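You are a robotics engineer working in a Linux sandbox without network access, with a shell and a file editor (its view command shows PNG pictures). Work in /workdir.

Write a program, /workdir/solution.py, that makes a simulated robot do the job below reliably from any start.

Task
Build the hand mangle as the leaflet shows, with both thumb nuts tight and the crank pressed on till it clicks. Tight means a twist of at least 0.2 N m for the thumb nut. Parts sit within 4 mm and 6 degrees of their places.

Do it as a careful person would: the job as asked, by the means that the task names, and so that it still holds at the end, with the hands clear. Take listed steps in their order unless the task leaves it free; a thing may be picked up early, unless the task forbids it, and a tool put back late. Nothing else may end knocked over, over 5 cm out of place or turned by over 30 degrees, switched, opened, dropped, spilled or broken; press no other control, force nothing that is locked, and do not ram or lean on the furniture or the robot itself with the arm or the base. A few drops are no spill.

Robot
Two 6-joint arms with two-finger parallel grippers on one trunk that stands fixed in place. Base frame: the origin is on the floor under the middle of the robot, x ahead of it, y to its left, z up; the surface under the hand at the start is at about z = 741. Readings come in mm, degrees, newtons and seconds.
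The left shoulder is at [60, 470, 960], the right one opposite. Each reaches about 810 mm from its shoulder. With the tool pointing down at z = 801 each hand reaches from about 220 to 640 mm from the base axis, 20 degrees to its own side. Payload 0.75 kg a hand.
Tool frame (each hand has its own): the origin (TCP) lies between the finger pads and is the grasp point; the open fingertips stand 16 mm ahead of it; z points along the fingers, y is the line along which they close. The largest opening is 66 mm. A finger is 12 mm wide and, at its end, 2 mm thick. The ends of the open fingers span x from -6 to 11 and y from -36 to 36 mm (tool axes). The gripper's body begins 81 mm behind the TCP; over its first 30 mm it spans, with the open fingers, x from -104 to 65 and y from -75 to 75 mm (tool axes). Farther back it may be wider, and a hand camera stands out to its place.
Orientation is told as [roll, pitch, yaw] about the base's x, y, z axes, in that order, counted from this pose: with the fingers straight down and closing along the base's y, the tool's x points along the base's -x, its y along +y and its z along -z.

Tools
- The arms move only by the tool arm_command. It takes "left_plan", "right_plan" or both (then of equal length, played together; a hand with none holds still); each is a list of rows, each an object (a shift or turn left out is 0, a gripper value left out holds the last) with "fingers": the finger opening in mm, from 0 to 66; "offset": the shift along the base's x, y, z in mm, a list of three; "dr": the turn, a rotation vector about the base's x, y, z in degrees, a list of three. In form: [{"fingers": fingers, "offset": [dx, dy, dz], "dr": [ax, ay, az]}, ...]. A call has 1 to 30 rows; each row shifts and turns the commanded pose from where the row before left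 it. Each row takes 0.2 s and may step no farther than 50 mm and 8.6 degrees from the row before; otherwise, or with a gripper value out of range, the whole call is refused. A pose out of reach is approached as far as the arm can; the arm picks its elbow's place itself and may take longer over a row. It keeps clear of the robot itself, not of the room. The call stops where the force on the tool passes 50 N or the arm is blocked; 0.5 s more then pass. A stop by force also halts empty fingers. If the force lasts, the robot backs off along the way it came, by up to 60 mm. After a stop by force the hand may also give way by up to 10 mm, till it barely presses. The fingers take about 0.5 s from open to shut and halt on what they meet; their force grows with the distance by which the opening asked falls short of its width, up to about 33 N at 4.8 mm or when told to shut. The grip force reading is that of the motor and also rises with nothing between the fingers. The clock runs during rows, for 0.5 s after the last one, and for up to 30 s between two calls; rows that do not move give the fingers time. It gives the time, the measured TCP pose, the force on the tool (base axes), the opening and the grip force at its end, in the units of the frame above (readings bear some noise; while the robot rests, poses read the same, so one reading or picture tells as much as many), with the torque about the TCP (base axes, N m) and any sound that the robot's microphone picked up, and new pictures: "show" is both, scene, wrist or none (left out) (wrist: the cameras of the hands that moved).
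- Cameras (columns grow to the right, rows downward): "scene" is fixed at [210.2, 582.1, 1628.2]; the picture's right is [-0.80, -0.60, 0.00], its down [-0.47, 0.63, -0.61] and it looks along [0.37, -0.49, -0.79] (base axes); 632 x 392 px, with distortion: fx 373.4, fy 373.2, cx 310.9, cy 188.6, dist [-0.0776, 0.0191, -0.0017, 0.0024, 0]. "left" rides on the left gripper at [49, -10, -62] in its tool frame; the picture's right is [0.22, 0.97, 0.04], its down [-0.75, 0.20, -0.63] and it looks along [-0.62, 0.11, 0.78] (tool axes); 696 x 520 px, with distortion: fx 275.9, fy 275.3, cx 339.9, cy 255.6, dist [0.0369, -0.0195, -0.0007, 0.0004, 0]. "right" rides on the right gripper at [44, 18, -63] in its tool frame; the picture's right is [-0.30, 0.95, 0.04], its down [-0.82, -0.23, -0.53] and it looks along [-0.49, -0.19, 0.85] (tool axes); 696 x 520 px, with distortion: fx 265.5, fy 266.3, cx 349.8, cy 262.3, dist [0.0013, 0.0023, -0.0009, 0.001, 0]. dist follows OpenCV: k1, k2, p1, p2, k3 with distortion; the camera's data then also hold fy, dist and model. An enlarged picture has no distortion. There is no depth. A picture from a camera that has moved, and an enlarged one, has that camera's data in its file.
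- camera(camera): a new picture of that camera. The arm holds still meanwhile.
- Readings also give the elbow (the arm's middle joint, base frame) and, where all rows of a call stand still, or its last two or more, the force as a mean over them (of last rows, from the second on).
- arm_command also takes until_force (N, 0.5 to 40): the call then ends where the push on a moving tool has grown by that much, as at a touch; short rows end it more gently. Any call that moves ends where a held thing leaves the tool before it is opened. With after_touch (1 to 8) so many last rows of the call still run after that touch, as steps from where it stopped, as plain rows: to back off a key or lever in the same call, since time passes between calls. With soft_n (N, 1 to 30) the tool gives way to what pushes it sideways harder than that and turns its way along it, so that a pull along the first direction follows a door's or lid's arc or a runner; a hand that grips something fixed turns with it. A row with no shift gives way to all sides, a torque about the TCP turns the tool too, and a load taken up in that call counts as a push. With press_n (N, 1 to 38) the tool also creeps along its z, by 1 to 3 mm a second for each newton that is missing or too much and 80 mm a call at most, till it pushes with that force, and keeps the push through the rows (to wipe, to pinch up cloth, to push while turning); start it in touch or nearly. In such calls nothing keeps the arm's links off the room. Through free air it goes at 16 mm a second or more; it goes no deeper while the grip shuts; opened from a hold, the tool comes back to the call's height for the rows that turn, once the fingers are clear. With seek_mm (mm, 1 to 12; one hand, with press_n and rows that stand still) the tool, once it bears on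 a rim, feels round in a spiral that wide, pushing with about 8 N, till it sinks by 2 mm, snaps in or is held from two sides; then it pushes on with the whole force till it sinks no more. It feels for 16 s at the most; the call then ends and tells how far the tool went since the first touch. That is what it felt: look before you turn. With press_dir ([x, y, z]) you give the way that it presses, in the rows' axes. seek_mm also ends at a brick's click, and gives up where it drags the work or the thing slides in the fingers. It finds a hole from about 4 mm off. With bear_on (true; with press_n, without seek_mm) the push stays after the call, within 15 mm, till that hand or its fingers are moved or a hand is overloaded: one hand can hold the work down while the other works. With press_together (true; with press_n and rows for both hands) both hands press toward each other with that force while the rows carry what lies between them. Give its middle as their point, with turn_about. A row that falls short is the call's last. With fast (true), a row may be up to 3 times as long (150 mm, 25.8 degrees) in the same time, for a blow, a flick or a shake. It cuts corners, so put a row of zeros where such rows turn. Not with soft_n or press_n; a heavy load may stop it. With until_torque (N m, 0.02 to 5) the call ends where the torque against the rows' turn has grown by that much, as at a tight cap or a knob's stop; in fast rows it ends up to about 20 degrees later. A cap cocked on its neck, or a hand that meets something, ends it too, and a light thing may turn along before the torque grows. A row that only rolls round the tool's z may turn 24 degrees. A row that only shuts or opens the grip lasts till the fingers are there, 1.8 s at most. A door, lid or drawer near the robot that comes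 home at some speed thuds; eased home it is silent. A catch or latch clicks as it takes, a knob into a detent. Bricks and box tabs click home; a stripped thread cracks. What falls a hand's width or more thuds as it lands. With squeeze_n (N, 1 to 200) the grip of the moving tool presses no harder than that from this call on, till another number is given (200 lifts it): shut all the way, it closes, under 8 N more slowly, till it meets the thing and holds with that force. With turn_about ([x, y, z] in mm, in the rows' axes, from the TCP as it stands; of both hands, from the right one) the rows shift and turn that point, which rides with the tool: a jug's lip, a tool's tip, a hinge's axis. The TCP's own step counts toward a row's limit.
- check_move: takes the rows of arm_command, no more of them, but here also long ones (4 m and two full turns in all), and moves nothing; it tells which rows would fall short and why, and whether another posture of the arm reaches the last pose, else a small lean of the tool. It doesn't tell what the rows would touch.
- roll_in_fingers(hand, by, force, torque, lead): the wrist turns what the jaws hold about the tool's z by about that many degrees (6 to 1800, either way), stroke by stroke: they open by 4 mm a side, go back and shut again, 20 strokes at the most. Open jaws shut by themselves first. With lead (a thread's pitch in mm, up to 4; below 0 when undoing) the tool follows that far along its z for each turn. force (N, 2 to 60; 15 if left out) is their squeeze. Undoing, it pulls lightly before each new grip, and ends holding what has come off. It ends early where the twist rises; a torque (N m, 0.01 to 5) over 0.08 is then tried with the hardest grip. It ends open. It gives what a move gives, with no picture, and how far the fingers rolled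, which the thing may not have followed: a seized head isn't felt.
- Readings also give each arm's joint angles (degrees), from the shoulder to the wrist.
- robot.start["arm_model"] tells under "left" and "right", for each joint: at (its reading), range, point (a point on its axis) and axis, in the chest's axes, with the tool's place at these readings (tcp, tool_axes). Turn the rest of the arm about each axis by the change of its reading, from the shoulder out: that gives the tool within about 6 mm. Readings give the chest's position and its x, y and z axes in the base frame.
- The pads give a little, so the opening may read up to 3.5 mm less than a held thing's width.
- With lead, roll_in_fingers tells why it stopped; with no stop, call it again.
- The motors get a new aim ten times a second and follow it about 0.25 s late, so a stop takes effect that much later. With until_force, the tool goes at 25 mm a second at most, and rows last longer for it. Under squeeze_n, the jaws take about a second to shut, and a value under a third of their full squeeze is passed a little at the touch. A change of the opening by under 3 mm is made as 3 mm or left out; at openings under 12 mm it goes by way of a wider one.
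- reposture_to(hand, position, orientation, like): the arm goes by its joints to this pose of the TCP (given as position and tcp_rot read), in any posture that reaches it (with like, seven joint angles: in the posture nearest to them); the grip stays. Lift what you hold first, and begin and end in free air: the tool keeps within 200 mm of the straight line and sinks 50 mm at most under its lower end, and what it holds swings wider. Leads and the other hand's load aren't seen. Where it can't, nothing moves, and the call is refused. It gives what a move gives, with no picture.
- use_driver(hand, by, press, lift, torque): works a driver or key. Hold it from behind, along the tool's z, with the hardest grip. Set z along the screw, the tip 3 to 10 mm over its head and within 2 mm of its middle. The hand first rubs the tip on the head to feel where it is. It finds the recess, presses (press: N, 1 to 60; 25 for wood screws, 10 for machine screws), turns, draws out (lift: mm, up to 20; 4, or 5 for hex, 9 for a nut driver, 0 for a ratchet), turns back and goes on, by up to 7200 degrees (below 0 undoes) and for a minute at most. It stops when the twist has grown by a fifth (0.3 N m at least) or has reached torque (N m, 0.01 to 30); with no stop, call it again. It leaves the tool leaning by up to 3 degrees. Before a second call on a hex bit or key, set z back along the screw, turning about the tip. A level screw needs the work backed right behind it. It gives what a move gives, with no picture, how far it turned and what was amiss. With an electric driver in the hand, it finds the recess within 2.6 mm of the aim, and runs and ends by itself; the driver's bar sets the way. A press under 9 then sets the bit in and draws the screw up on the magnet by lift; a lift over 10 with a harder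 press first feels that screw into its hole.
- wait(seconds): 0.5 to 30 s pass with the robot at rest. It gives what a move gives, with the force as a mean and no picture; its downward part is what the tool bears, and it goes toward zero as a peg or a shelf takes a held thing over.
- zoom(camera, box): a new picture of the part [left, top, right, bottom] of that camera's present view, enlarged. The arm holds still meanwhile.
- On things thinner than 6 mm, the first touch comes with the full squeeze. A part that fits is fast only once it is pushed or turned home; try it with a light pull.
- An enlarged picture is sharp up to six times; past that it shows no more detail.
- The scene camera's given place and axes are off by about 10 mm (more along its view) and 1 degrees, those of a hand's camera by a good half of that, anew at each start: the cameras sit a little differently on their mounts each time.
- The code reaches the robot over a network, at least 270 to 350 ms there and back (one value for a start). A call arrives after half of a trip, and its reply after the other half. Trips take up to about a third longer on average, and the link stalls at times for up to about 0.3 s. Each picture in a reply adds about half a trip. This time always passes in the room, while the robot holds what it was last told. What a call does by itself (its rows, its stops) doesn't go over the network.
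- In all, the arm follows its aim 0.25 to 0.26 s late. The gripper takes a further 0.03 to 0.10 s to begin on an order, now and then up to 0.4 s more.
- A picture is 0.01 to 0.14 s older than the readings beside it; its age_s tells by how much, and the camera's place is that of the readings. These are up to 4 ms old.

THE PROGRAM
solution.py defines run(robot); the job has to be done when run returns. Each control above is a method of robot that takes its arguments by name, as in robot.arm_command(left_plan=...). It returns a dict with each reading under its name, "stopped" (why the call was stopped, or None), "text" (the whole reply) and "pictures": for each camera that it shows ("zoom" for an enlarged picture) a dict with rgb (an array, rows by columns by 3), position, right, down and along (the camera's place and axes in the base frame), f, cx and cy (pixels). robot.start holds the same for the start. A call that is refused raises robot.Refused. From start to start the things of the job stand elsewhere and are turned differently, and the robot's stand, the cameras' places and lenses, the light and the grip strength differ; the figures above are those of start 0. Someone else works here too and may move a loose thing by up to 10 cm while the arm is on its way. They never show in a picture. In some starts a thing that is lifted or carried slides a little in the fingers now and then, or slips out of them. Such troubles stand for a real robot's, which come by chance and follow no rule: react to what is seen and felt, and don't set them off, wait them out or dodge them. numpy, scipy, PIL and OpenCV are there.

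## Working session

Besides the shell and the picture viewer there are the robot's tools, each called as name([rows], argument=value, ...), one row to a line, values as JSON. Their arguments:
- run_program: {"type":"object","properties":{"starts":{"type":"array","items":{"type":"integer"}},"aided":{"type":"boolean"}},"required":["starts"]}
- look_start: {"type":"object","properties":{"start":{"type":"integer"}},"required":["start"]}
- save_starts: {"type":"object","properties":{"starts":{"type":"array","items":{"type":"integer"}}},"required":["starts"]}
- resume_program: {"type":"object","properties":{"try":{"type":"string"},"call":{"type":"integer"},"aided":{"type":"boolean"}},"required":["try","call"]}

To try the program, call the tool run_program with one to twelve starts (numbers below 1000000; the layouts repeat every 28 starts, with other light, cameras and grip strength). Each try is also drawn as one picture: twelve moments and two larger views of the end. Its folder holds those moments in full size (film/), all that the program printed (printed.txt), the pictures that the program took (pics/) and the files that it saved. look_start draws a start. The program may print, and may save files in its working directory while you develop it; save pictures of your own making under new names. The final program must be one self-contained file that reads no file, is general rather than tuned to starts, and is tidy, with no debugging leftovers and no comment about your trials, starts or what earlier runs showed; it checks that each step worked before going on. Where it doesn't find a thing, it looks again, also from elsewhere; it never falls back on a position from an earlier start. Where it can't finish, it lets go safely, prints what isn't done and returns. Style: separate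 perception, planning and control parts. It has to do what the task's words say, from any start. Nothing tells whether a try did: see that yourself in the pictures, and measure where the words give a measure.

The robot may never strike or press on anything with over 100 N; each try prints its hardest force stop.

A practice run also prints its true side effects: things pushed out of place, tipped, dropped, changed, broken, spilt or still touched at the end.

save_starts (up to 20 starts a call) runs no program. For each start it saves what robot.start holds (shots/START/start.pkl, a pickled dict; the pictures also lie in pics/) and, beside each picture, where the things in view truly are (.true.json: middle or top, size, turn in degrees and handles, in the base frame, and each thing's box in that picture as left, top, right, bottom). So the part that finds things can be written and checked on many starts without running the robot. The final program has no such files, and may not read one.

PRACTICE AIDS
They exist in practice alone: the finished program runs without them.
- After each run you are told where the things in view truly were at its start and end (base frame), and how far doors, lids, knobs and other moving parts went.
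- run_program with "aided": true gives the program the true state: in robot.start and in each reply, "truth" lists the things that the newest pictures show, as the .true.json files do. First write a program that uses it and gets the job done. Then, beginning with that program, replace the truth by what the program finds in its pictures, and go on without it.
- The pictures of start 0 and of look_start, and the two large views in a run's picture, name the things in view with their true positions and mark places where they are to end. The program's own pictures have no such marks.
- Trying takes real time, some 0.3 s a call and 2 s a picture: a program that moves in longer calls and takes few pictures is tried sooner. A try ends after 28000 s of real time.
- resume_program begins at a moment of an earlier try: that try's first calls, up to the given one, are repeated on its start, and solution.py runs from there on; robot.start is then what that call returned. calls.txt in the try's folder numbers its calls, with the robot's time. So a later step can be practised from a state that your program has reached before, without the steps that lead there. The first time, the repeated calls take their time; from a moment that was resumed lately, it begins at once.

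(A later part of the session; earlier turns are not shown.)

```bash
cd /workdir/src; cat b1_robot.py f1_plan.py f3_route.py g1_servo.py
```

```text
# =============================================================================
# Model of the robot
# =============================================================================

DOWNWARD = np.diag([-1.0, 1.0, -1.0])
WIDEST = 66.0
FINGERTIP = 16.0
PAD_MIDDLE = 3.0
STAND = [Solid(corners((-200, -700, 765), (183, 700, 835)))] + [Solid(corners((0, y - 65, 835), (125, y + 65, 1020))) for y in (-470, 470)]


def spins(axis, angles):
    """Rotation matrices about the axis numbered 0, 1 or 2, for an array of angles."""
    i, j = (axis + 1) % 3, (axis + 2) % 3
    R = np.zeros(np.shape(angles) + (3, 3))
    R[..., axis, axis] = 1
    R[..., i, i] = R[..., j, j] = np.cos(angles)
    R[..., j, i] = np.sin(angles)
    R[..., i, j] = -R[..., j, i]
    return R


class Linkage:
    """An arm's kinematics, with the elbow up and the wrist bent one way; all methods take arrays of postures."""

    UPPER_ARM = np.array([59.5, 0.0, 300.0])
    FOREARM = 300.0
    HAND = 199.75
    LOW = np.array([-130, -95, 21, -165, 9, -168]) * DEG
    HIGH = np.array([130, 68, 160, 165, 121, 168]) * DEG
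    SPARE = np.array([5, 4, 11, 8, 7, 7]) * DEG
    STRENGTH = 11.0

    def __init__(self, shoulder):
        self.shoulder = np.asarray(shoulder, float)

    def chain(self, q):
        """The joints' axes, a point on each axis, and the tool's pose."""
        waist = spins(2, q[..., 0])
        elbow = self.shoulder + waist @ spins(1, q[..., 1]) @ self.UPPER_ARM
        forearm = waist @ spins(1, q[..., 1] + q[..., 2]) @ spins(2, q[..., 3])
        wrist = elbow + self.FOREARM * forearm[..., 2]
        tool = np.zeros(q.shape[:-1] + (4, 4))
        tool[..., :3, :3] = forearm @ spins(1, q[..., 4]) @ spins(2, q[..., 5])
        tool[..., :3, 3] = wrist + self.HAND * tool[..., :3, 2]
        tool[..., 3, 3] = 1
        shoulder = np.broadcast_to(self.shoulder, elbow.shape)
        axes = [waist[..., 2], waist[..., 1], waist[..., 1], forearm[..., 2], forearm[..., 1], tool[..., :3, 2]]
        return np.stack(axes, -2), np.stack([shoulder, shoulder, elbow, wrist, wrist, wrist], -2), tool

    def tool(self, q):
        return self.chain(q)[2]

    def jacobian(self, q, pivot):
        axes, points, _ = self.chain(q)
        return np.c_[np.cross(axes, pivot - points), axes].T

    def joints(self, tool):
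        """The posture for a tool pose; out of reach the elbow comes out straight, which is beyond its limit."""
        wrist = tool[..., :3, 3] - self.HAND * tool[..., :3, 2] - self.shoulder
        upper, crook = norm(self.UPPER_ARM), np.arctan2(self.UPPER_ARM[0], self.UPPER_ARM[2])
        cosine = ((wrist ** 2).sum(-1) - upper ** 2 - self.FOREARM ** 2) / (2 * upper * self.FOREARM)
        bend = np.arccos(np.clip(cosine, -1, 1))
        waist = np.arctan2(wrist[..., 1], wrist[..., 0])
        lean = (np.arctan2(norm(wrist[..., :2], axis=-1), wrist[..., 2])
                - np.arctan2(self.FOREARM * np.sin(bend), upper + self.FOREARM * np.cos(bend)))
        R = spins(1, -lean - bend) @ spins(2, -waist) @ tool[..., :3, :3]
        return np.stack([waist, lean - crook, bend + crook, np.arctan2(R[..., 1, 2], R[..., 0, 2]),
                         np.arccos(np.clip(R[..., 2, 2], -1, 1)), np.arctan2(R[..., 2, 1], -R[..., 2, 0])], -1)

    def weights(self, q):
        """The torque on each joint, in N m, from the arm's own weight and from a kilogram at the tool."""
        axes, points, tool = self.chain(q)
        shoulder, elbow, wrist = (points[..., number, :] for number in (1, 2, 3))
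        masses = [(0.8, (shoulder + elbow) / 2, 2), (0.7, 0.4 * elbow + 0.6 * wrist, 3),
                  (0.7, tool[..., :3, :] @ (-10, 0, -115, 1), 6), (1.0, tool[..., :3, 3], 6)]
        *own, load = [-9.81e-3 * mass * np.cross(axes, centre[..., None, :] - points)[..., 2] * (np.arange(6) < bearers)
                      for mass, centre, bearers in masses]
        return sum(own), load

    def burden(self, q, mass):
        """Above 1 the shoulder can hold and lower a load, but not lift it."""
        own, load = self.weights(q)
        return (own + mass * load)[..., 1] / self.STRENGTH

    @classmethod
    def slack(cls, q):
        """Above 0 a posture can be taken; above 1 it leaves room for corrections."""
        return (np.minimum(q - cls.LOW, cls.HIGH - q) / cls.SPARE).min(-1)


class Gripper:
    """The hand's bulk in its tool frame: balls for clearance, solids for what it hides from a camera."""

    def __init__(self, camera):
        self.lens = camera[:3, 3]
        eye = self.lens - 9 * camera[:3, 2]
        body = [(*eye, 17), (eye[0] + 2, 0.7 * eye[1], -88, 14), (35, 0.3 * eye[1], -95, 15)]
        body += [(x, y, -93, 15) for y in np.arange(-63, 64, 18) for x in np.array([-1, 1]) * (19 - abs(y) / 4.2)]
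        body += [(x, y, -118, 22) for x in (-40, -65, -90) for y in (-8, 8)]
        body += [(0, 0, z, 34) for z in range(-125, -216, -30)]
        self.body = np.array(body, float)
        finger = []
        for depth in (1.2, 4.5, 8.5, 13, 19, 26, 35, 46, 59, 73, 87):
            low, high, inner, outer = self._section(depth)
            radius = (outer - inner) / 2
            count = int(np.ceil((high - low - 2 * radius) / max(1.3 * radius, 3.5))) + 1
            finger += [(x, inner + radius, FINGERTIP - depth, radius)
                       for x in np.linspace(low + 0.8 * radius, high - 0.8 * radius, count)]
        self.finger = np.array(finger)

    @staticmethod
    def _section(depth):
        """A finger's extent in x, and its inner and outer face, at some depth behind its tip."""
        depth = min(depth, 70)
        return -2.5 - 0.31 * depth, 9 + 0.33 * depth, 0.05 * depth, 2.2 + 0.36 * depth

    def balls(self, opening):
        """Rows of centre and radius; the fingers' come first."""
        finger = self.finger + (0, opening / 2, 0, 0)
        return np.r_[finger, finger * (1, -1, 1, 1), self.body]

    def fingers(self, opening, margin):
        solids = []
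        for side in (-1, 1):
            points = []
            for depth in (-margin, 70, 97):
                low, high, inner, outer = self._section(depth)
                points += [(x, side * (y + opening / 2), FINGERTIP - depth)
                           for x in (low - margin, high + margin) for y in (inner - margin / 2, outer + margin)]
            solids.append(Solid(points))
        return solids

    @staticmethod
    def outline(opening):
        """The edges of the fingers that the hand's camera sees against the room."""
        edge = np.array([(12.7, 12.4, -24), (7.7, 2.3, 0), (7.7, 0, 0), (-2, 0, 0), (-18.1, 4.4, -45)]) + (0, opening / 2, FINGERTIP)
        return Shape().path(edge).path(edge * (1, -1, 1))

    def solids(self, opening):
        boxes = [((-30, -77, -106), (30, 77, -80)), ((-110, -25, -138), (0, 25, -98)),
                 ((-35, -35, -230), (35, 35, -100)), (self.lens - (12, 18, 36), self.lens + (24, 18, 8))]
        return self.fingers(opening, 2.0) + [Solid(corners(*box)) for box in boxes]


def leaning(x, y, z, bearing, tilt, roll=0):
    """A tool pose with the fingers tilted from straight down toward a bearing (degrees)."""
    return shift(x, y, z) @ turn(Z, bearing * DEG) @ turn(Y, -tilt * DEG) @ pose(rotation=DOWNWARD) @ turn(Z, roll * DEG)
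# =============================================================================
# Planning: clearance and grips
# =============================================================================

STANDOFF = 75.0
HEADROOM = 18.0


class Room:
    """What hands and carried parts have to keep clear of."""

    FAR = 25.0

    def __init__(self, scene, *without, extra=()):
        self.level = scene.level
        self.boards = [thing.solids[0] for thing in scene.things if thing.kind in BOARDS]
        self.bodies = [*STAND, *scene.bodies(*without), *extra]

    @classmethod
    def gaps(cls, centres, radii, solids):
        """For each set of balls, its least gap to the solids."""
        sets, count = centres.shape[:2]
        centres, radii = centres.reshape(-1, 3), np.tile(radii, sets)
        order = np.argsort(centres[:, 2] - radii)
        centres, radii = centres[order], radii[order]
        lows, highs = (centres - radii[:, None] - cls.FAR).T.copy(), (centres + radii[:, None] + cls.FAR).T.copy()
        gaps = np.full(sets, cls.FAR)
        for solid in solids:
            low, high = solid.box
            n = np.searchsorted(lows[2], high[2])
            near = np.flatnonzero((lows[0, :n] < high[0]) & (highs[0, :n] > low[0]) & (lows[1, :n] < high[1]) & (highs[1, :n] > low[1]))
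            if len(near):
                np.minimum.at(gaps, order[near] // count, solid.distance(centres[near]) - radii[near])
        return gaps

    def clearance(self, hand, tools, balls):
        """For each tool pose, how far the balls on it and the forearm keep from the bodies, and from the floors."""
        centres = (tools[:, :3, :3] @ balls[:, :3].T + tools[:, :3, 3:]).transpose(0, 2, 1)
        joints = hand.linkage.chain(hand.linkage.joints(tools))[1]
        forearm = joints[:, 3:4] + np.array([[0.15], [0.3], [0.5]]) * (joints[:, 2:3] - joints[:, 3:4])
        centres, radii = np.concatenate([centres, forearm], 1), np.r_[balls[:, 3], 34, 34, 34]
        floors = np.minimum((centres[..., 2] - radii).min(1) - self.level, self.gaps(centres, radii, self.boards))
        return self.gaps(centres, radii, self.bodies), floors


def shortfall(value, wanted, least):
    """A cost that is 0 at the wanted value, 1 at the least one and infinite below that."""
    return np.where(value < least, np.inf, (np.maximum(wanted - value, 0) / (wanted - least)) ** 2)


def lean_of(directions):
    return np.arccos(np.clip(-directions[..., 2], -1, 1))


@lru_cache(maxsize=None)
def family_costs(gripper, kind):
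    """What each family of grips costs by itself; infinite where the part is in the hand's way."""
    pinches, grips = kind.grips
    balls = np.array([gripper.balls(pinch.width + 8) for pinch in pinches])
    centres = balls[..., :3] @ grips[:, 0, :3, :3].transpose(0, 2, 1) + grips[:, :1, :3, 3]
    clear = Room.gaps(centres, balls[0, :, 3], kind.shape.solids) > 2
    return np.where(clear, [pinch.cost for pinch in pinches], np.inf)


@dataclass(eq=False)
class Stop:
    """A pose at which a part is taken or left, and the shift that takes it clear of there.

    play is how much wider than the part the fingers open; skew turns and tilts them against it.
    """
    pose: np.ndarray
    way: np.ndarray
    toll: float = 0.0
    seat: Seat = None
    play: float = 14.0
    skew: tuple = (0.0, 0.0)

    def opening(self, pinch):
        return float(np.clip(pinch.width + self.play, 13, WIDEST))

    def tools(self, grips):
        tools = self.pose @ grips
        if any(self.skew):
            tips = tools[:, :3] @ (PAD_MIDDLE, 0, FINGERTIP - 4, 1)
            tilts = Rotation.from_rotvec(self.skew[1] * unit(np.cross(Z, tools[:, :3, 1]))).as_matrix()
            tools[:, :3, 3] -= tips
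            tools[:, :3] = spins(2, self.skew[0]) @ tilts @ tools[:, :3]
            tools[:, :3, 3] += tips
        return tools


class Grips:
    """The grips on a part by family and symmetry; if it is held, the last family is the present grip, which is judged mildly."""

    def __init__(self, scene, thing):
        self.kind, self.hands = thing.kind, list(scene.hands.values())
        self.pinches, self.poses = thing.kind.grips
        self.own = np.array([family_costs(hand.gripper, thing.kind) / 2 for hand in self.hands])
        self.holders = np.array([hand.held is thing for hand in self.hands])
        self.grace = np.r_[np.zeros(len(self.pinches)), 1]
        for hand in itertools.compress(self.hands, self.holders):
            self.pinches = [*self.pinches, hand.pinch]
            self.poses = np.r_[self.poses, [np.array(thing.kind.symmetries) @ inverse(thing.local)]]
            self.own = np.c_[self.own, np.where(self.holders, 0.0, np.inf)]

    def present(self):
        costs = np.full((*self.own.shape, self.poses.shape[1]), np.inf)
        costs[self.holders, -1, 0] = 0
        return np.concatenate(costs)

    def costs(self, stop, room=None):
        """What the grips cost at a stop, with a row for each hand and family; without a room only reach counts."""
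        return np.concatenate([self._costs(hand, own, stop, room) for hand, own in zip(self.hands, self.own)])

    def _costs(self, hand, own, stop, room):
        costs = np.repeat(own[:, None], self.poses.shape[1], 1)
        downward = self.poses[..., :3, :3].transpose(0, 1, 3, 2) @ -stop.pose[2, :3]
        costs[(downward[..., 2] < -0.05) | (np.abs(downward[..., 1]) > (1.1 if stop.seat else 0.5))] = np.inf
        if norm(stop.pose[:3, 3] - hand.linkage.shoulder) > 830 + self.kind.shape.radius:
            costs[:] = np.inf
        lifts = [shift(*(share * stop.way + HEADROOM * unit(stop.way))) for share in (1, 0.6, 0.2)]

        def reach(tools, families):
            slack = Linkage.slack(hand.posture(tools))
            good = slack > 0.2
            if good.any():
                others = np.array([lifts[0] @ tools[good], tools[good] @ shift(z=-STANDOFF)])
                slack[good] = np.minimum(slack[good], Linkage.slack(hand.posture(others)).min(0))
            slack += 0.4 * self.grace[families]
            view = lean_of(tools[:, :3, :3] @ unit(-hand.gripper.lens))
            reserve = 1 - hand.linkage.burden(hand.posture(tools), self.kind.mass)
            return (3 * shortfall(slack, 1.7, 0.7) + 6 * shortfall(reserve, 0.12, -0.12)
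                    + (lean_of(tools[:, :3, 2]) / (55 * DEG)) ** 2 + (view / (60 * DEG)) ** 4)

        def crowding(tools, families):
            gaps, openings = np.zeros((2, len(tools))), np.array([stop.opening(self.pinches[family]) for family in families])
            for opening in np.unique(openings):
                alike = tools[openings == opening]
                path = np.concatenate([alike @ shift(z=-back) for back in (0, 20, 45, STANDOFF)] + [lift @ alike for lift in lifts])
                gaps[:, openings == opening] = np.reshape(room.clearance(hand, path, hand.gripper.balls(opening)), (2, -1, len(alike))).min(1)
            bodies, floors = gaps + 2.5 * self.grace[families]
            return 4 * shortfall(bodies + 3 * bool(stop.seat), 12, 2) + 2 * shortfall(floors, 5, -1)

        for rule in (reach, crowding) if room else (reach,):
            left = np.isfinite(costs)
            if left.any():
                costs[left] += rule(stop.tools(self.poses[left]), np.nonzero(left)[0])
        return costs
# =============================================================================
# Planning: routes through free air
# =============================================================================

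def stride(linkage, postures):
    """The length of each step between postures, in mm, with turns counted at the rate that the arm allows."""
    tools = linkage.tool(np.asarray(postures))
    cosine = ((tools[1:, :3, :3] * tools[:-1, :3, :3]).sum((1, 2)) - 1) / 2
    return np.maximum(norm(np.diff(tools[:, :3, 3], axis=0), axis=1), np.arccos(np.clip(cosine, -1, 1)) * 50 / (8.6 * DEG))


def joint_line(a, b, hump=0.0):
    """Postures from a to b, with the shoulder raised by the hump half way."""
    shares = np.linspace(0, 1, int((np.abs(b - a) @ (600, 500, 400, 250, 250, 200) + 600 * hump) / 35) + 2)[:, None]
    return a + shares * (b - a) - hump * np.sin(np.pi * shares) * np.eye(6)[1]


def plan_route(scene, hand, start, end):
    """Postures that lead from one to another well clear of things, one for each row of a command."""
    others = [solid.placed(other.tool.pose) for other in scene.hands.values() if other is not hand
              for solid in other.gripper.solids(other.opening)]
    unseen = [] if scene.things else [Solid(corners((200, -800, 0), (1000, 800, scene.level + 220)))]
    room, balls = Room(scene, hand.held, extra=others + unseen), hand.bulk()
    mass = hand.held.kind.mass if hand.held else 0

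    def gaps(postures):
        return np.minimum(*room.clearance(hand, hand.tool_at(postures), balls))

    least = min(5.0, gaps(np.array([start, end])).min() - 1.5)
    stiffest = min(0.2, Linkage.slack(np.array([start, end])).min() - 0.05)

    def cost(postures):
        if Linkage.slack(postures).min() < stiffest:
            return np.inf
        risk = 1 + 40 * shortfall(gaps(postures), Room.FAR, least)
        overload = np.maximum(hand.linkage.burden(postures[1:], mass) - 0.92, 0) if mass > 0.3 else 0
        hoisting = np.sum(overload * np.maximum(-np.diff(postures[:, 1]), 0))
        return (stride(hand.linkage, postures) + 1e-6) @ np.maximum(risk[1:], risk[:-1]) + 1e5 * hoisting

    def exits(q):
        tool = hand.tool_at(q)
        inward = unit((hand.linkage.shoulder - tool[:3, 3]) * (1, 1, 0))
        ways = [q[None]] + [joint_line(q, q - angle * DEG * np.eye(6)[1]) for angle in (10, 20, 35)]
        for way, length in itertools.product((Z, -tool[:3, 2], unit(Z + inward), inward), (50, 120, 200)):
            ways.append(hand.posture(np.array([shift(*way * step) @ tool for step in np.linspace(0, length, length // 20 + 1)])))
        return [(price, way) for price, way in zip(map(cost, ways), ways) if np.isfinite(price)]

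    options = []
    for (out_cost, out), (in_cost, into), hump in itertools.product(exits(start), exits(end), np.array([0, 12, 25, 40]) * DEG):
        between = joint_line(out[-1], into[-1], hump)
        options.append((out_cost + in_cost + stride(hand.linkage, between).sum(), out_cost + in_cost, out, between, into))
    best, route = np.inf, None
    for bound, ends, out, between, into in sorted(options, key=lambda option: option[0]):
        if bound > best - 100:
            break
        total = ends + cost(between)
        if total < best:
            best, route = total, np.r_[out, between, into[::-1]]
    if route is None:
        raise Trouble(f'the {hand.name} arm finds no free route')
    pace = np.clip(2 * gaps(route), 16, 45)
    ticks = np.r_[0, np.cumsum(stride(hand.linkage, route) / np.minimum(pace[1:], pace[:-1]))]
    rows = np.linspace(0, ticks[-1], int(ticks[-1]) + 2)[1:]
    return np.transpose([np.interp(rows, ticks, angles) for angles in route.T])


def plan_vantage(scene, shot, tool, points):
    """A pose near this one from which the camera sees the points past the held part, as this picture shows that."""
    hand = shot.hand
    steps = np.array([(far * np.cos(angle), far * np.sin(angle), up)
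                      for far, angle, up in itertools.product((25, 45, 70), np.arange(12) * np.pi / 6, (0, 30))])
    tools = np.array([shift(*step) @ tool for step in steps])
    then = hand.tool_at(shot.reading)
    held = hand.held.kind.shape.placed(then @ hand.held.local)
    seen = [shot.shows(apply(then @ inverse(T), points), held).mean() for T in tools]
    gaps = np.minimum(*Room(scene, hand.held).clearance(hand, tools, hand.bulk()))
    costs = norm(steps, axis=1) / 300 - seen + shortfall(gaps, 15, 7) + shortfall(Linkage.slack(hand.posture(tools)), 1, 0.3)
    return tools[costs.argmin()] if np.isfinite(costs.min()) else tool
# =============================================================================
# Control: moving the arms
# =============================================================================

class Servo:
    """Learns how far the soft joints trail their command, and commands them so that they end where they should.

    A joint trails by its sag under the arm's and the load's weight, by its play against the way it last moved, and by
    a rest that holds till it turns back. A Kalman filter tracks these, and the error of the command as it is counted here.
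    """

    GIVE = np.array([1.3, 0.44, 0.35, 3.0, 1.2, 3.0]) * DEG
    SCATTER = np.array([0.07, 0.16, 0.16, 0.08, 0.1, 0.08]) * DEG
    REST = np.arange(18, 24)

    def __init__(self, linkage, q):
        self.linkage = linkage
        sag, play = [0, 0.16, 0.16, 0.75, 0.45, 2.0], [0.11, 0.58, 0.42, 0.17, 0.2, 0.16]
        self.state = np.r_[np.zeros(6), sag, play, np.zeros(7)] * DEG
        self.covariance = np.diag((0.25 * self.state) ** 2)
        self.heading = np.zeros(6)
        self.command, self.mass = None, 0.0
        self.restart(q)

    def _terms(self, q):
        """The matrix that turns the state into each joint's lag."""
        own, load = self.linkage.weights(q)
        friction = np.r_[1, 0.5 + 0.115 * abs(own[1] + self.state[-1] * load[1]), 1, 1, 1, 1]
        return np.c_[np.zeros((6, 6)), np.diag(own), -np.diag(friction * self.heading), np.eye(6), self.GIVE * load]

    def _forget(self, index, doubts):
        self.covariance[index, :] = self.covariance[:, index] = 0
        self.covariance[index, index] = np.square(doubts)

    def _fade(self, keep):
        self.state[self.REST] *= keep
        self.covariance[self.REST] *= keep[:, None]
        self.covariance[:, self.REST] *= keep
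        self.covariance[self.REST, self.REST] += (1 - keep ** 2) * self.SCATTER ** 2

    def restart(self, q):
        """Works the commanded pose out anew from a posture, after a call that has changed it by itself."""
        self.command = self.linkage.tool(q - self._terms(q) @ self.state)
        self._forget(np.arange(6), errors(5, 0.8))

    def carry(self, mass):
        self.state[-1] = self.mass = mass
        self._forget([-1], 0.3 * mass)

    @property
    def aim(self):
        """The posture in which the arm would rest in free air."""
        q = self.linkage.joints(self.command)
        return q + self._terms(q + self._terms(q) @ self.state) @ self.state

    def rows(self, postures):
        """The rows of an arm command that lead from the aim through these postures."""
        rows, before = [], self.aim
        for q in postures:
            turned = ((q - before) * self.heading <= 0) & (np.abs(q - before) > 0.06 * DEG)
            self.heading = np.where(turned, np.sign(q - before), self.heading)
            q = np.where((q - before) * self.heading > 0, q, before)
            self._fade(~turned * np.exp(-norm(q - before) / (25 * DEG)))
            command = self.linkage.tool(q - self._terms(q) @ self.state)
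            step = twist_between(self.command, command, self.command[:3, 3])
            pieces = int(max(norm(step[:3]) / 49.5, norm(step[3:]) / (8.5 * DEG))) + 1
            rows += pieces * [{'offset': (step[:3] / pieces).tolist(), 'dr': (step[3:] / pieces / DEG).tolist()}]
            self.covariance[:3, :3] += np.eye(3) * (0.012 + 0.002 * norm(step[:3]))
            self.covariance[3:6, 3:6] += np.eye(3) * (0.03 * DEG) ** 2
            self.command, before = command, q
        return rows

    def learn(self, q):
        """Takes in the posture at which a move through free air has ended; an unlikely one counts for less."""
        to_joints = np.linalg.solve(self.linkage.jacobian(q, self.command[:3, 3]),
                                    block_diag(np.eye(3), self.command[:3, :3]))
        terms = np.c_[to_joints, self._terms(q)[:, 6:]]
        noise = to_joints * errors(0.33, 0.12)
        spread = terms @ self.covariance @ terms.T + noise @ noise.T
        surprise = wrap(q - self.aim)
        spread *= max(1, surprise @ np.linalg.solve(spread, surprise) / 20) ** 2
        gain = np.linalg.solve(spread, terms @ self.covariance).T
        self.state += gain @ surprise
        self.covariance -= gain @ spread @ gain.T
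        self.command = shift(*self.state[:3]) @ self.command @ pose(rotation=rotation_matrix(self.state[3:6]))
        self.state[:6] = 0
```

```bash
cd /workdir/src; cat b2_parts.py
```

```text
# =============================================================================
# Model of the mangle
#
# The base's frame has x to the right and y to the back, as seen from the feed
# side, and its origin in the middle of its underside.
# =============================================================================

POST_X, POST_Y, POST_TOP, AXLE_Y = 117.0, 33.5, 207.0, 5.5
BOARD, PEG, GROOVE = 6.0, 14.0, 6.35


def base_shape():
    shape = Shape().block((-149.5, -64.5, 1), (149.5, 64.5, 11.5))
    for side in (-1, 1):
        shape.rod((-146, side * 62.5, 9.5), (146, side * 62.5, 9.5), 2.5, sides=0.6, ends=(0, 0), solid=False)
        shape.rod((side * 147.5, -61, 9.5), (side * 147.5, 61, 9.5), 2.5, sides=0.6, ends=(0, 0), solid=False)
        pedestal, pillar, rib = side * POST_X, side * 55, AXLE_Y + side * 31.5
        shape.box((pedestal - 16.85, -14.8, 12), (pedestal + 16.85, 52.7, 44))
        shape.rectangle((pedestal, POST_Y, 44), 7.3, 7.3, 2)
        shape.block((pillar - 7.5, -58.3, 12), (pillar + 7.5, -41.7, 84))
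        for x, y in itertools.product((pillar - 6, pillar + 6), (-56.8, -43.2)):
            shape.rod((x, y, 14), (x, y, 82), 2, sides=0.5, ends=(0, 0), solid=False)
        shape.rod((pillar, -50, 84), (pillar, -50, 95), 4, ends=(0.5, 0)).circle((pillar, -50, 97), Z, 2.8, 2)
        shape.box((side * 78.5 - 1.5, -14, 12), (side * 78.5 + 1.5, 26, 17), 0.4, 0, 0.4)
        shape.box((-30, rib - 1.5, 12), (30, rib + 1.5, 17), 0.4, 0, 0.4)
    return shape


def pan_shape():
    def rim(half_x, half_y, radius, z):
        return [(sx * (half_x - radius) + radius * np.cos(angle), sy * (half_y - radius) + radius * np.sin(angle), z)
                for k, (sx, sy) in enumerate([(1, 1), (-1, 1), (-1, -1), (1, -1)])
                for angle in (k + np.arange(4) / 3) * np.pi / 2]

    shape = Shape().path(rim(75, 28, 4, 19.5), closed=True).path(rim(73.7, 26.7, 2.7, 19.5), 0.5, closed=True)
    shape.path(rim(74.5, 27.5, 4, 1), closed=True).block((-73, -26, 0), (73, 26, 1.5))
    for side in (-1, 1):
        shape.block((-72, side * 27 - 0.8, 1), (72, side * 27 + 0.8, 19))
        shape.block((side * 74 - 0.8, -25, 1), (side * 74 + 0.8, 25, 19))
    return shape


def post_shape():
    shape = Shape().box((-7, -7, 2.5), (7, 7, 172)).rectangle((0, 0, 0), 5.2, 5.2, 0.5).rectangle((0, 0, 175), 5.65, 5.65)
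    shape.block((-5.2, -5.2, 0), (5.2, 5.2, 175)).rod((0, 0, 175), (0, 0, 192), 4, ends=(0, 0))
    return shape.rod((0, 0, 192), (0, 0, 195), 4, 3, ends=(0, 2))


def bearing_shape(height, grooves):
    """The origin is under the square hole; grooves names the faces that have one by their heights."""
    shape, groove, radius = Shape(), AXLE_Y - POST_Y, GROOVE
    shape.block((-15, -46, 0), (15, groove - radius, height)).block((-15, groove + radius, 0), (15, 18, height))
    shape.block((-15, -46, radius * (0 in grooves)), (15, 18, height - radius * (height in grooves)))
    for z, inward in ((0, 1), (height, -1)):
        shape.rectangle((0, 0, z), 7.75, 7.75, 2)
        spans = [(-46, groove - radius), (groove + radius, 18)] if z in grooves else [(-46, 18)]
        for near, far in spans:
            shape.rectangle((0, (near + far) / 2, z), 15, (far - near) / 2)
        for x in (-15, 15):
            arc = [(x, groove + radius * np.cos(a), z + inward * radius * np.sin(a)) for a in np.linspace(0, np.pi, 9)]
            shape.path(arc, z in grooves)
    for x, y in itertools.product((-15, 15), (-46, 18)):
        shape.path([(x, y, 0), (x, y, height)])
    return shape


def roller_shape(right_end):
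    shape = Shape().rod((-84.5, 0, 0), (84.5, 0, 0), 22, sides=0.6)
    for side, end in ((-1, 134), (1, right_end)):
        shape.rod((side * 84.5, 0, 0), (side * 100, 0, 0), 9)
        shape.rod((side * 100, 0, 0), (side * (end - 1), 0, 0), 6, sides=1.5, ends=(0.5, 1.5))
    return shape


def spring_shape():
    shape = Shape().rod((0, 0, 1), (0, 0, 27), 14, sides=0.7)
    return shape.circle((0, 0, 27.5), Z, 11.5).circle((0, 0, 0.5), Z, 11.5).block((-1, -1, 0), (1, 1, 28))


def bar_shape():
    shape = Shape().box((-135, -14, 0), (135, 14, 14))
    for x, z in itertools.product((-POST_X, POST_X), (0, 14)):
        shape.rectangle((x, 0, z), 8, 8, 2)
    return shape


def shelf_shape():
    shape = Shape().box((-70, -24, 0), (70, 24, 15))
    for x, z in itertools.product((-55, 55), (0, 15)):
        shape.circle((x, 0, z), Z, 4.85, 2)
    return shape


def washer_shape():
    shape = Shape().rod((0, 0, 0.5), (0, 0, 3.5), 13).block((-1, -1, 0), (1, 1, 4))
    return shape.circle((0, 0, 3.7), Z, 4.7).circle((0, 0, 0.3), Z, 4.7)


def nut_shape():
    shape = Shape().rod((0, 0, 6.7), (0, 0, 17), 13.9, ends=(1, 0)).rod((0, 0, 0), (0, 0, 18), 9, ends=(0.7, 0))
    return shape.circle((0, 0, 18), Z, 13.2).circle((0, 0, 18), Z, 4.8, 1.5).circle((0, 0, 0), Z, 4.8, 1.5)


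def crank_shape():
    """The origin is in the mouth of the socket, x runs along the hub, and the arm hangs down."""
    shape = Shape().rod((0, 0, 0), (21.7, 0, 0), 12).box((14.7, -6.6, -65), (21.2, 6.6, -10), top=0)
    shape.rod((21.2, 0, -57.5), (50, 0, -57.5), 7, 9.7, ends=(1, 0))
    return shape.rod((50, 0, -57.5), (66.2, 0, -57.5), 9.7, 7.2, ends=(0, 1))


def left_board_shape():
    return Shape().box((-140, -165, 0), (140, 165, BOARD), sides=0, foot=0.5)


def right_board_shape():
    shape = Shape().box((-130, -165, 0), (130, 165, BOARD), 0.6, 0, 0.3).box((88, 118, BOARD), (102, 142, 20))
    for x in (-100, -35):
        shape.box((x - 16, 114, BOARD), (x + 16, 146, 32))
    for x in (30, 95):
        shape.rod((x, -75, BOARD), (x, -75, PEG), 6, sides=0, ends=(0, 0))
    return shape


def leaflet_shape():
    sheet = [(-210, 0, 0), (210, 0, 0), (210, 128, 271), (-210, 128, 271)]
    return Shape().path(sheet, closed=True).body(sheet + [(-210, 200, 0), (210, 200, 0)])


def table_shape():
    """The origin is in the middle of the front edge; the second body is the corner that the washing tub takes up."""
    shape = Shape().path([(-598, 500, 0), (-598, 0, 0), (598, 0, 0), (598, 500, 0)])
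    return shape.block((-598, 0, -100), (598, 700, 0)).block((-650, 385, 0), (-300, 700, 140))


@dataclass
class Pinch:
    """A way to hold a part: the fingers close along the axis, their tips some depth beyond the point."""
    point: tuple
    axis: np.ndarray
    width: float
    depth: float
    cost: float = 0.0


@dataclass(eq=False)
class Kind:
    """What is known of a kind of thing.

    colour is its brightness, red against green, and blue against green: logarithms, with the base's paint as zero.
    downs are the directions that can point down as it rests, the usual one first.
    likenesses are the turns after which it looks nearly the same, and mark is a piece that tells them apart.
    notches are points at which a pad could wedge.
    """
    name: str
    shape: Shape
    colour: tuple = None
    mass: float = 0.0
    downs: tuple = (-Z,)
    symmetries: tuple = (np.eye(4),)
    pinches: tuple = ()
    likenesses: tuple = ()
    mark: Shape = None
    notches: tuple = ()

    def rest(self, down):
        """The pose in which it rests over the origin."""
        T = pose(rotation=Rotation.align_vectors([-Z], [unit(down)])[0].as_matrix())
        points = apply(T, self.shape.vertices)
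        return shift(*-(points.min(0) + points.max(0))[:2] / 2, -points[:, 2].min()) @ T

    def span(self, down):
        """The turn after which it looks the same, resting that way."""
        return 2 * np.pi / sum(angle_between(S[:3, :3] @ down, down) < 0.01 for S in self.symmetries)

    @cached_property
    def axle(self):
        """The axis about which it is round, or zeros."""
        return unit(rotation_vector(self.symmetries[1])) if len(self.symmetries) >= 24 else np.zeros(3)

    def alike(self, T, near):
        """Of the poses that look the same as T, the one that is turned least against another."""
        return max((T @ S for S in self.symmetries), key=lambda option: (option[:3, :3] * near[:3, :3]).sum())

    @cached_property
    def grips(self):
        """A pinch for each family of grips, and the tool's pose in the part's frame by family and symmetry."""
        pinches, poses = [], []
        for pinch, side, angle in itertools.product(self.pinches, (1, -1), np.arange(0, 360, 7.5) * DEG):
            u, v = across(pinch.axis)
            ahead = np.cos(angle) * u + np.sin(angle) * v
            axes = np.c_[np.cross(side * pinch.axis, ahead), side * pinch.axis, ahead]
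            grip = pose(pinch.point, axes) @ shift(-PAD_MIDDLE, 0, pinch.depth - FINGERTIP)
            if any(abs(apply(inverse(grip), notch)[0] - PAD_MIDDLE) < 4 and apply(inverse(grip), notch)[2] < FINGERTIP + 2 for notch in self.notches):
                continue
            if not poses or np.abs(np.array(poses) - grip).max((2, 3)).min() > 1e-3:
                pinches.append(pinch)
                poses.append(np.array(self.symmetries) @ grip)
        return pinches, np.array(poses)


def repeats(axis, count, flip=None, height=0.0):
    """The symmetries of a thing that repeats round an axis, and may also be turned over about another at some height."""
    turns = [turn(axis, 2 * np.pi * k / count) for k in range(count)]
    return turns if flip is None else turns + [T @ turn(flip, np.pi, height * Z) for T in turns]


def bearing_kind(name, height, grooves, colour):
    pinches = [Pinch((0, y, height - 10), X, 30, 4, cost) for y, cost in ((-28, 0.1), (-36, 0.1), (-14, 0.1))]
    pinches += [Pinch((0, -38, height - 7), X, 30, 2, 1), Pinch((0, -14, 10), X, 30, 4, 1), Pinch((0, -14, height / 2), Z, height, 6, 2)]
    likenesses = [turn(axis, np.pi, np.array([0, -14, height / 2])) for axis in ((Z,) if len(grooves) == 2 else (X, Y, Z))]
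    mark = Shape()
    for y in (AXLE_Y - POST_Y - GROOVE, AXLE_Y - POST_Y + GROOVE):
        mark.path([(-13, y, grooves[-1]), (13, y, grooves[-1])])
    return Kind(name, bearing_shape(height, grooves), colour, 0.001 * height, (-Z, Z, X, -X, Y, -Y),
                repeats(Z, 1, Y if len(grooves) == 2 else None, height / 2), pinches, likenesses, mark,
                [(0, AXLE_Y - POST_Y, z) for z in grooves])


TABLE = Kind('table', table_shape())
LEAFLET = Kind('leaflet', leaflet_shape())
LEFT_BOARD = Kind('left board', left_board_shape(), symmetries=repeats(Z, 2))
RIGHT_BOARD = Kind('right board', right_board_shape())
BOARDS = (RIGHT_BOARD, LEFT_BOARD)
FLOORS = (TABLE, *BOARDS)
FIXTURES = (LEAFLET, *FLOORS)
BASE = Kind('base', base_shape(), (0, 0, 0), pinches=[Pinch((x, y, 33), X, 33.7, 5) for x in (-POST_X, POST_X) for y in (-4, 12)])
FLAT = (BASE, *FIXTURES)
PAN = Kind('drip pan', pan_shape(), (-0.15, 0.29, 0.02), 0.05, (-Z, Z, Y), repeats(Z, 2),
           [Pinch((0, 0, 14), Y, 56, 4), Pinch((74.3, 0, 12), X, 2, 4, 2.5)])
POST = Kind('square post', post_shape(), (-0.2, 0.38, -0.14), 0.1, (-Z, X), repeats(Z, 4),
            [Pinch((0, 0, z), X, 14, 8, cost) for z, cost in ((160, 0.5), (130, 0.2), (100, 0))])
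BEECH = bearing_kind('beech bearing', 33, (33,), (0.05, 0.46, -0.27))
RED = bearing_kind('red bearing', 44, (0, 44), (-0.55, 1.02, -0.07))
BLACK = bearing_kind('black bearing', 23, (0,), (-0.55, 0.27, 0.08))
LONG_ROLLER = Kind('long axle roller', roller_shape(162), (0.5, 0.28, 0), 0.53, (-Z,), repeats(X, 24),
                   [Pinch((x, 0, 0), Y, 44, 10, abs(x) / 8) for x in (-15, 0, 15)],
                   [turn(Z, np.pi)], Shape().rod((138, 0, 0), (161, 0, 0), 6, ends=(0, 1)))
SHORT_ROLLER = Kind('short axle roller', roller_shape(134), (0.5, 0.28, 0), 0.5, (-Z,), repeats(X, 24, Z),
                    [Pinch((x, 0, 0), Y, 44, 10, x / 8) for x in (0, 15)])
ROLLERS = (LONG_ROLLER, SHORT_ROLLER)
SPRING = Kind('pressure spring', spring_shape(), (-0.17, 0.3, 0.06), 0.02, (-Z, X), repeats(Z, 24, X, 14),
              [Pinch((0, 0, 14), X, 28, 7)])
BAR = Kind('top bar', bar_shape(), (-0.15, -0.02, -0.01), 0.1, (-Z, Y), repeats(Z, 2, X, 7),
           [Pinch((x, 0, 7), Y, 28, 3, (x / 40) ** 2) for x in (0, 25, 50, 75)])
WASHER = Kind('washer', washer_shape(), (0.3, 0.42, -0.75), 0.01, (-Z,), repeats(Z, 24, X, 2),
              [Pinch((0, 0, 2), X, 26, 4), Pinch((0, 0, 2), X, 26, 1.5, 1)])
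NUT = Kind('thumb nut', nut_shape(), (-0.5, 0.27, 0.09), 0.02, (-Z, Z, X), repeats(Z, 24),
           [Pinch((0, 0, 12), X, 27, 5)], [turn(X, np.pi, 9 * Z)], Shape().circle((0, 0, 0), Z, 9))
SHELF = Kind('feed shelf', shelf_shape(), (0.3, 0.41, -0.23), 0.06, (-Z, Y), repeats(Z, 2, X, 7.5),
             [Pinch((x, 0, 8), Y, 48, 2, abs(x) / 40) for x in (-50, -25, 0, 25, 50)])
CRANK = Kind('crank', crank_shape(), (-0.25, 0.05, 0), 0.04, ((-0.03, -1, -0.07), (-0.03, 1, -0.07), (-0.96, 0, -0.27)),
             pinches=[Pinch((18, 0, -28), X, 6.5, 5), Pinch((18, 0, -35), X, 6.5, 5, 1), Pinch((6, 0, 0), Z, 24, 4, 6),
                      *(Pinch((47, 0, -57.5), axis, 19, 5, 14) for axis in (Y, Z, unit(Y + Z), unit(Y - Z)))])
STOCK = [LEAFLET, *BOARDS, POST, POST, LONG_ROLLER, SHORT_ROLLER, BAR, PAN, SHELF, *2 * [RED, BEECH, BLACK, WASHER, NUT, SPRING], CRANK]


@dataclass(eq=False)
class Seat:
    """Where a part goes on the base, and the shift that would take it just clear of there.

    guide is the kind of part that it meets first. entries are the poses, against its place, in which it can be let go,
    and spare is how far short of them will do.
    """
    kind: Kind
    place: np.ndarray
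    way: np.ndarray
    guide: Kind = None
    entries: tuple = (np.eye(4),)
    spare: float = 2.0


def leaflet_steps():
    """The seats of each step, in the leaflet's order."""
    def pair(kind, z, *entry):
        return [Seat(kind, shift(x, POST_Y, z), (POST_TOP + 1 - z) * Z, POST, *entry) for x in (-POST_X, POST_X)]

    def roller(kind, z, bearing):
        return [Seat(kind, shift(0, AXLE_Y, z), 9 * Z, bearing)]

    pan = Seat(PAN, shift(0, AXLE_Y, 12), 5 * Z)
    posts = [Seat(POST, shift(x, POST_Y, 12), 32 * Z, spare=3) for x in (-POST_X, POST_X)]
    bar = Seat(BAR, shift(0, POST_Y, 172.5), (POST_TOP - 171) * Z, POST)
    crank = Seat(CRANK, shift(149.5, AXLE_Y, 77.3), 13 * X, LONG_ROLLER, [shift(-10) @ turn(X, angle * DEG) for angle in range(-150, 181, 30)])
    shelf = Seat(SHELF, shift(0, -50, 84), 13 * Z, None, [shift(z=4) @ turn(X, 12 * DEG)])
    return [[pan], posts, pair(BEECH, 44.5), roller(LONG_ROLLER, 77.3, BEECH), pair(RED, 77.5), roller(SHORT_ROLLER, 121.3, RED),
            pair(BLACK, 121.5), pair(SPRING, 144.5, [shift(z=2)], 6), [bar], pair(WASHER, 186.5, [shift(z=3)], 6),
            pair(NUT, 190.5, [shift(z=7)], 3.5), [crank], [shelf]]
```

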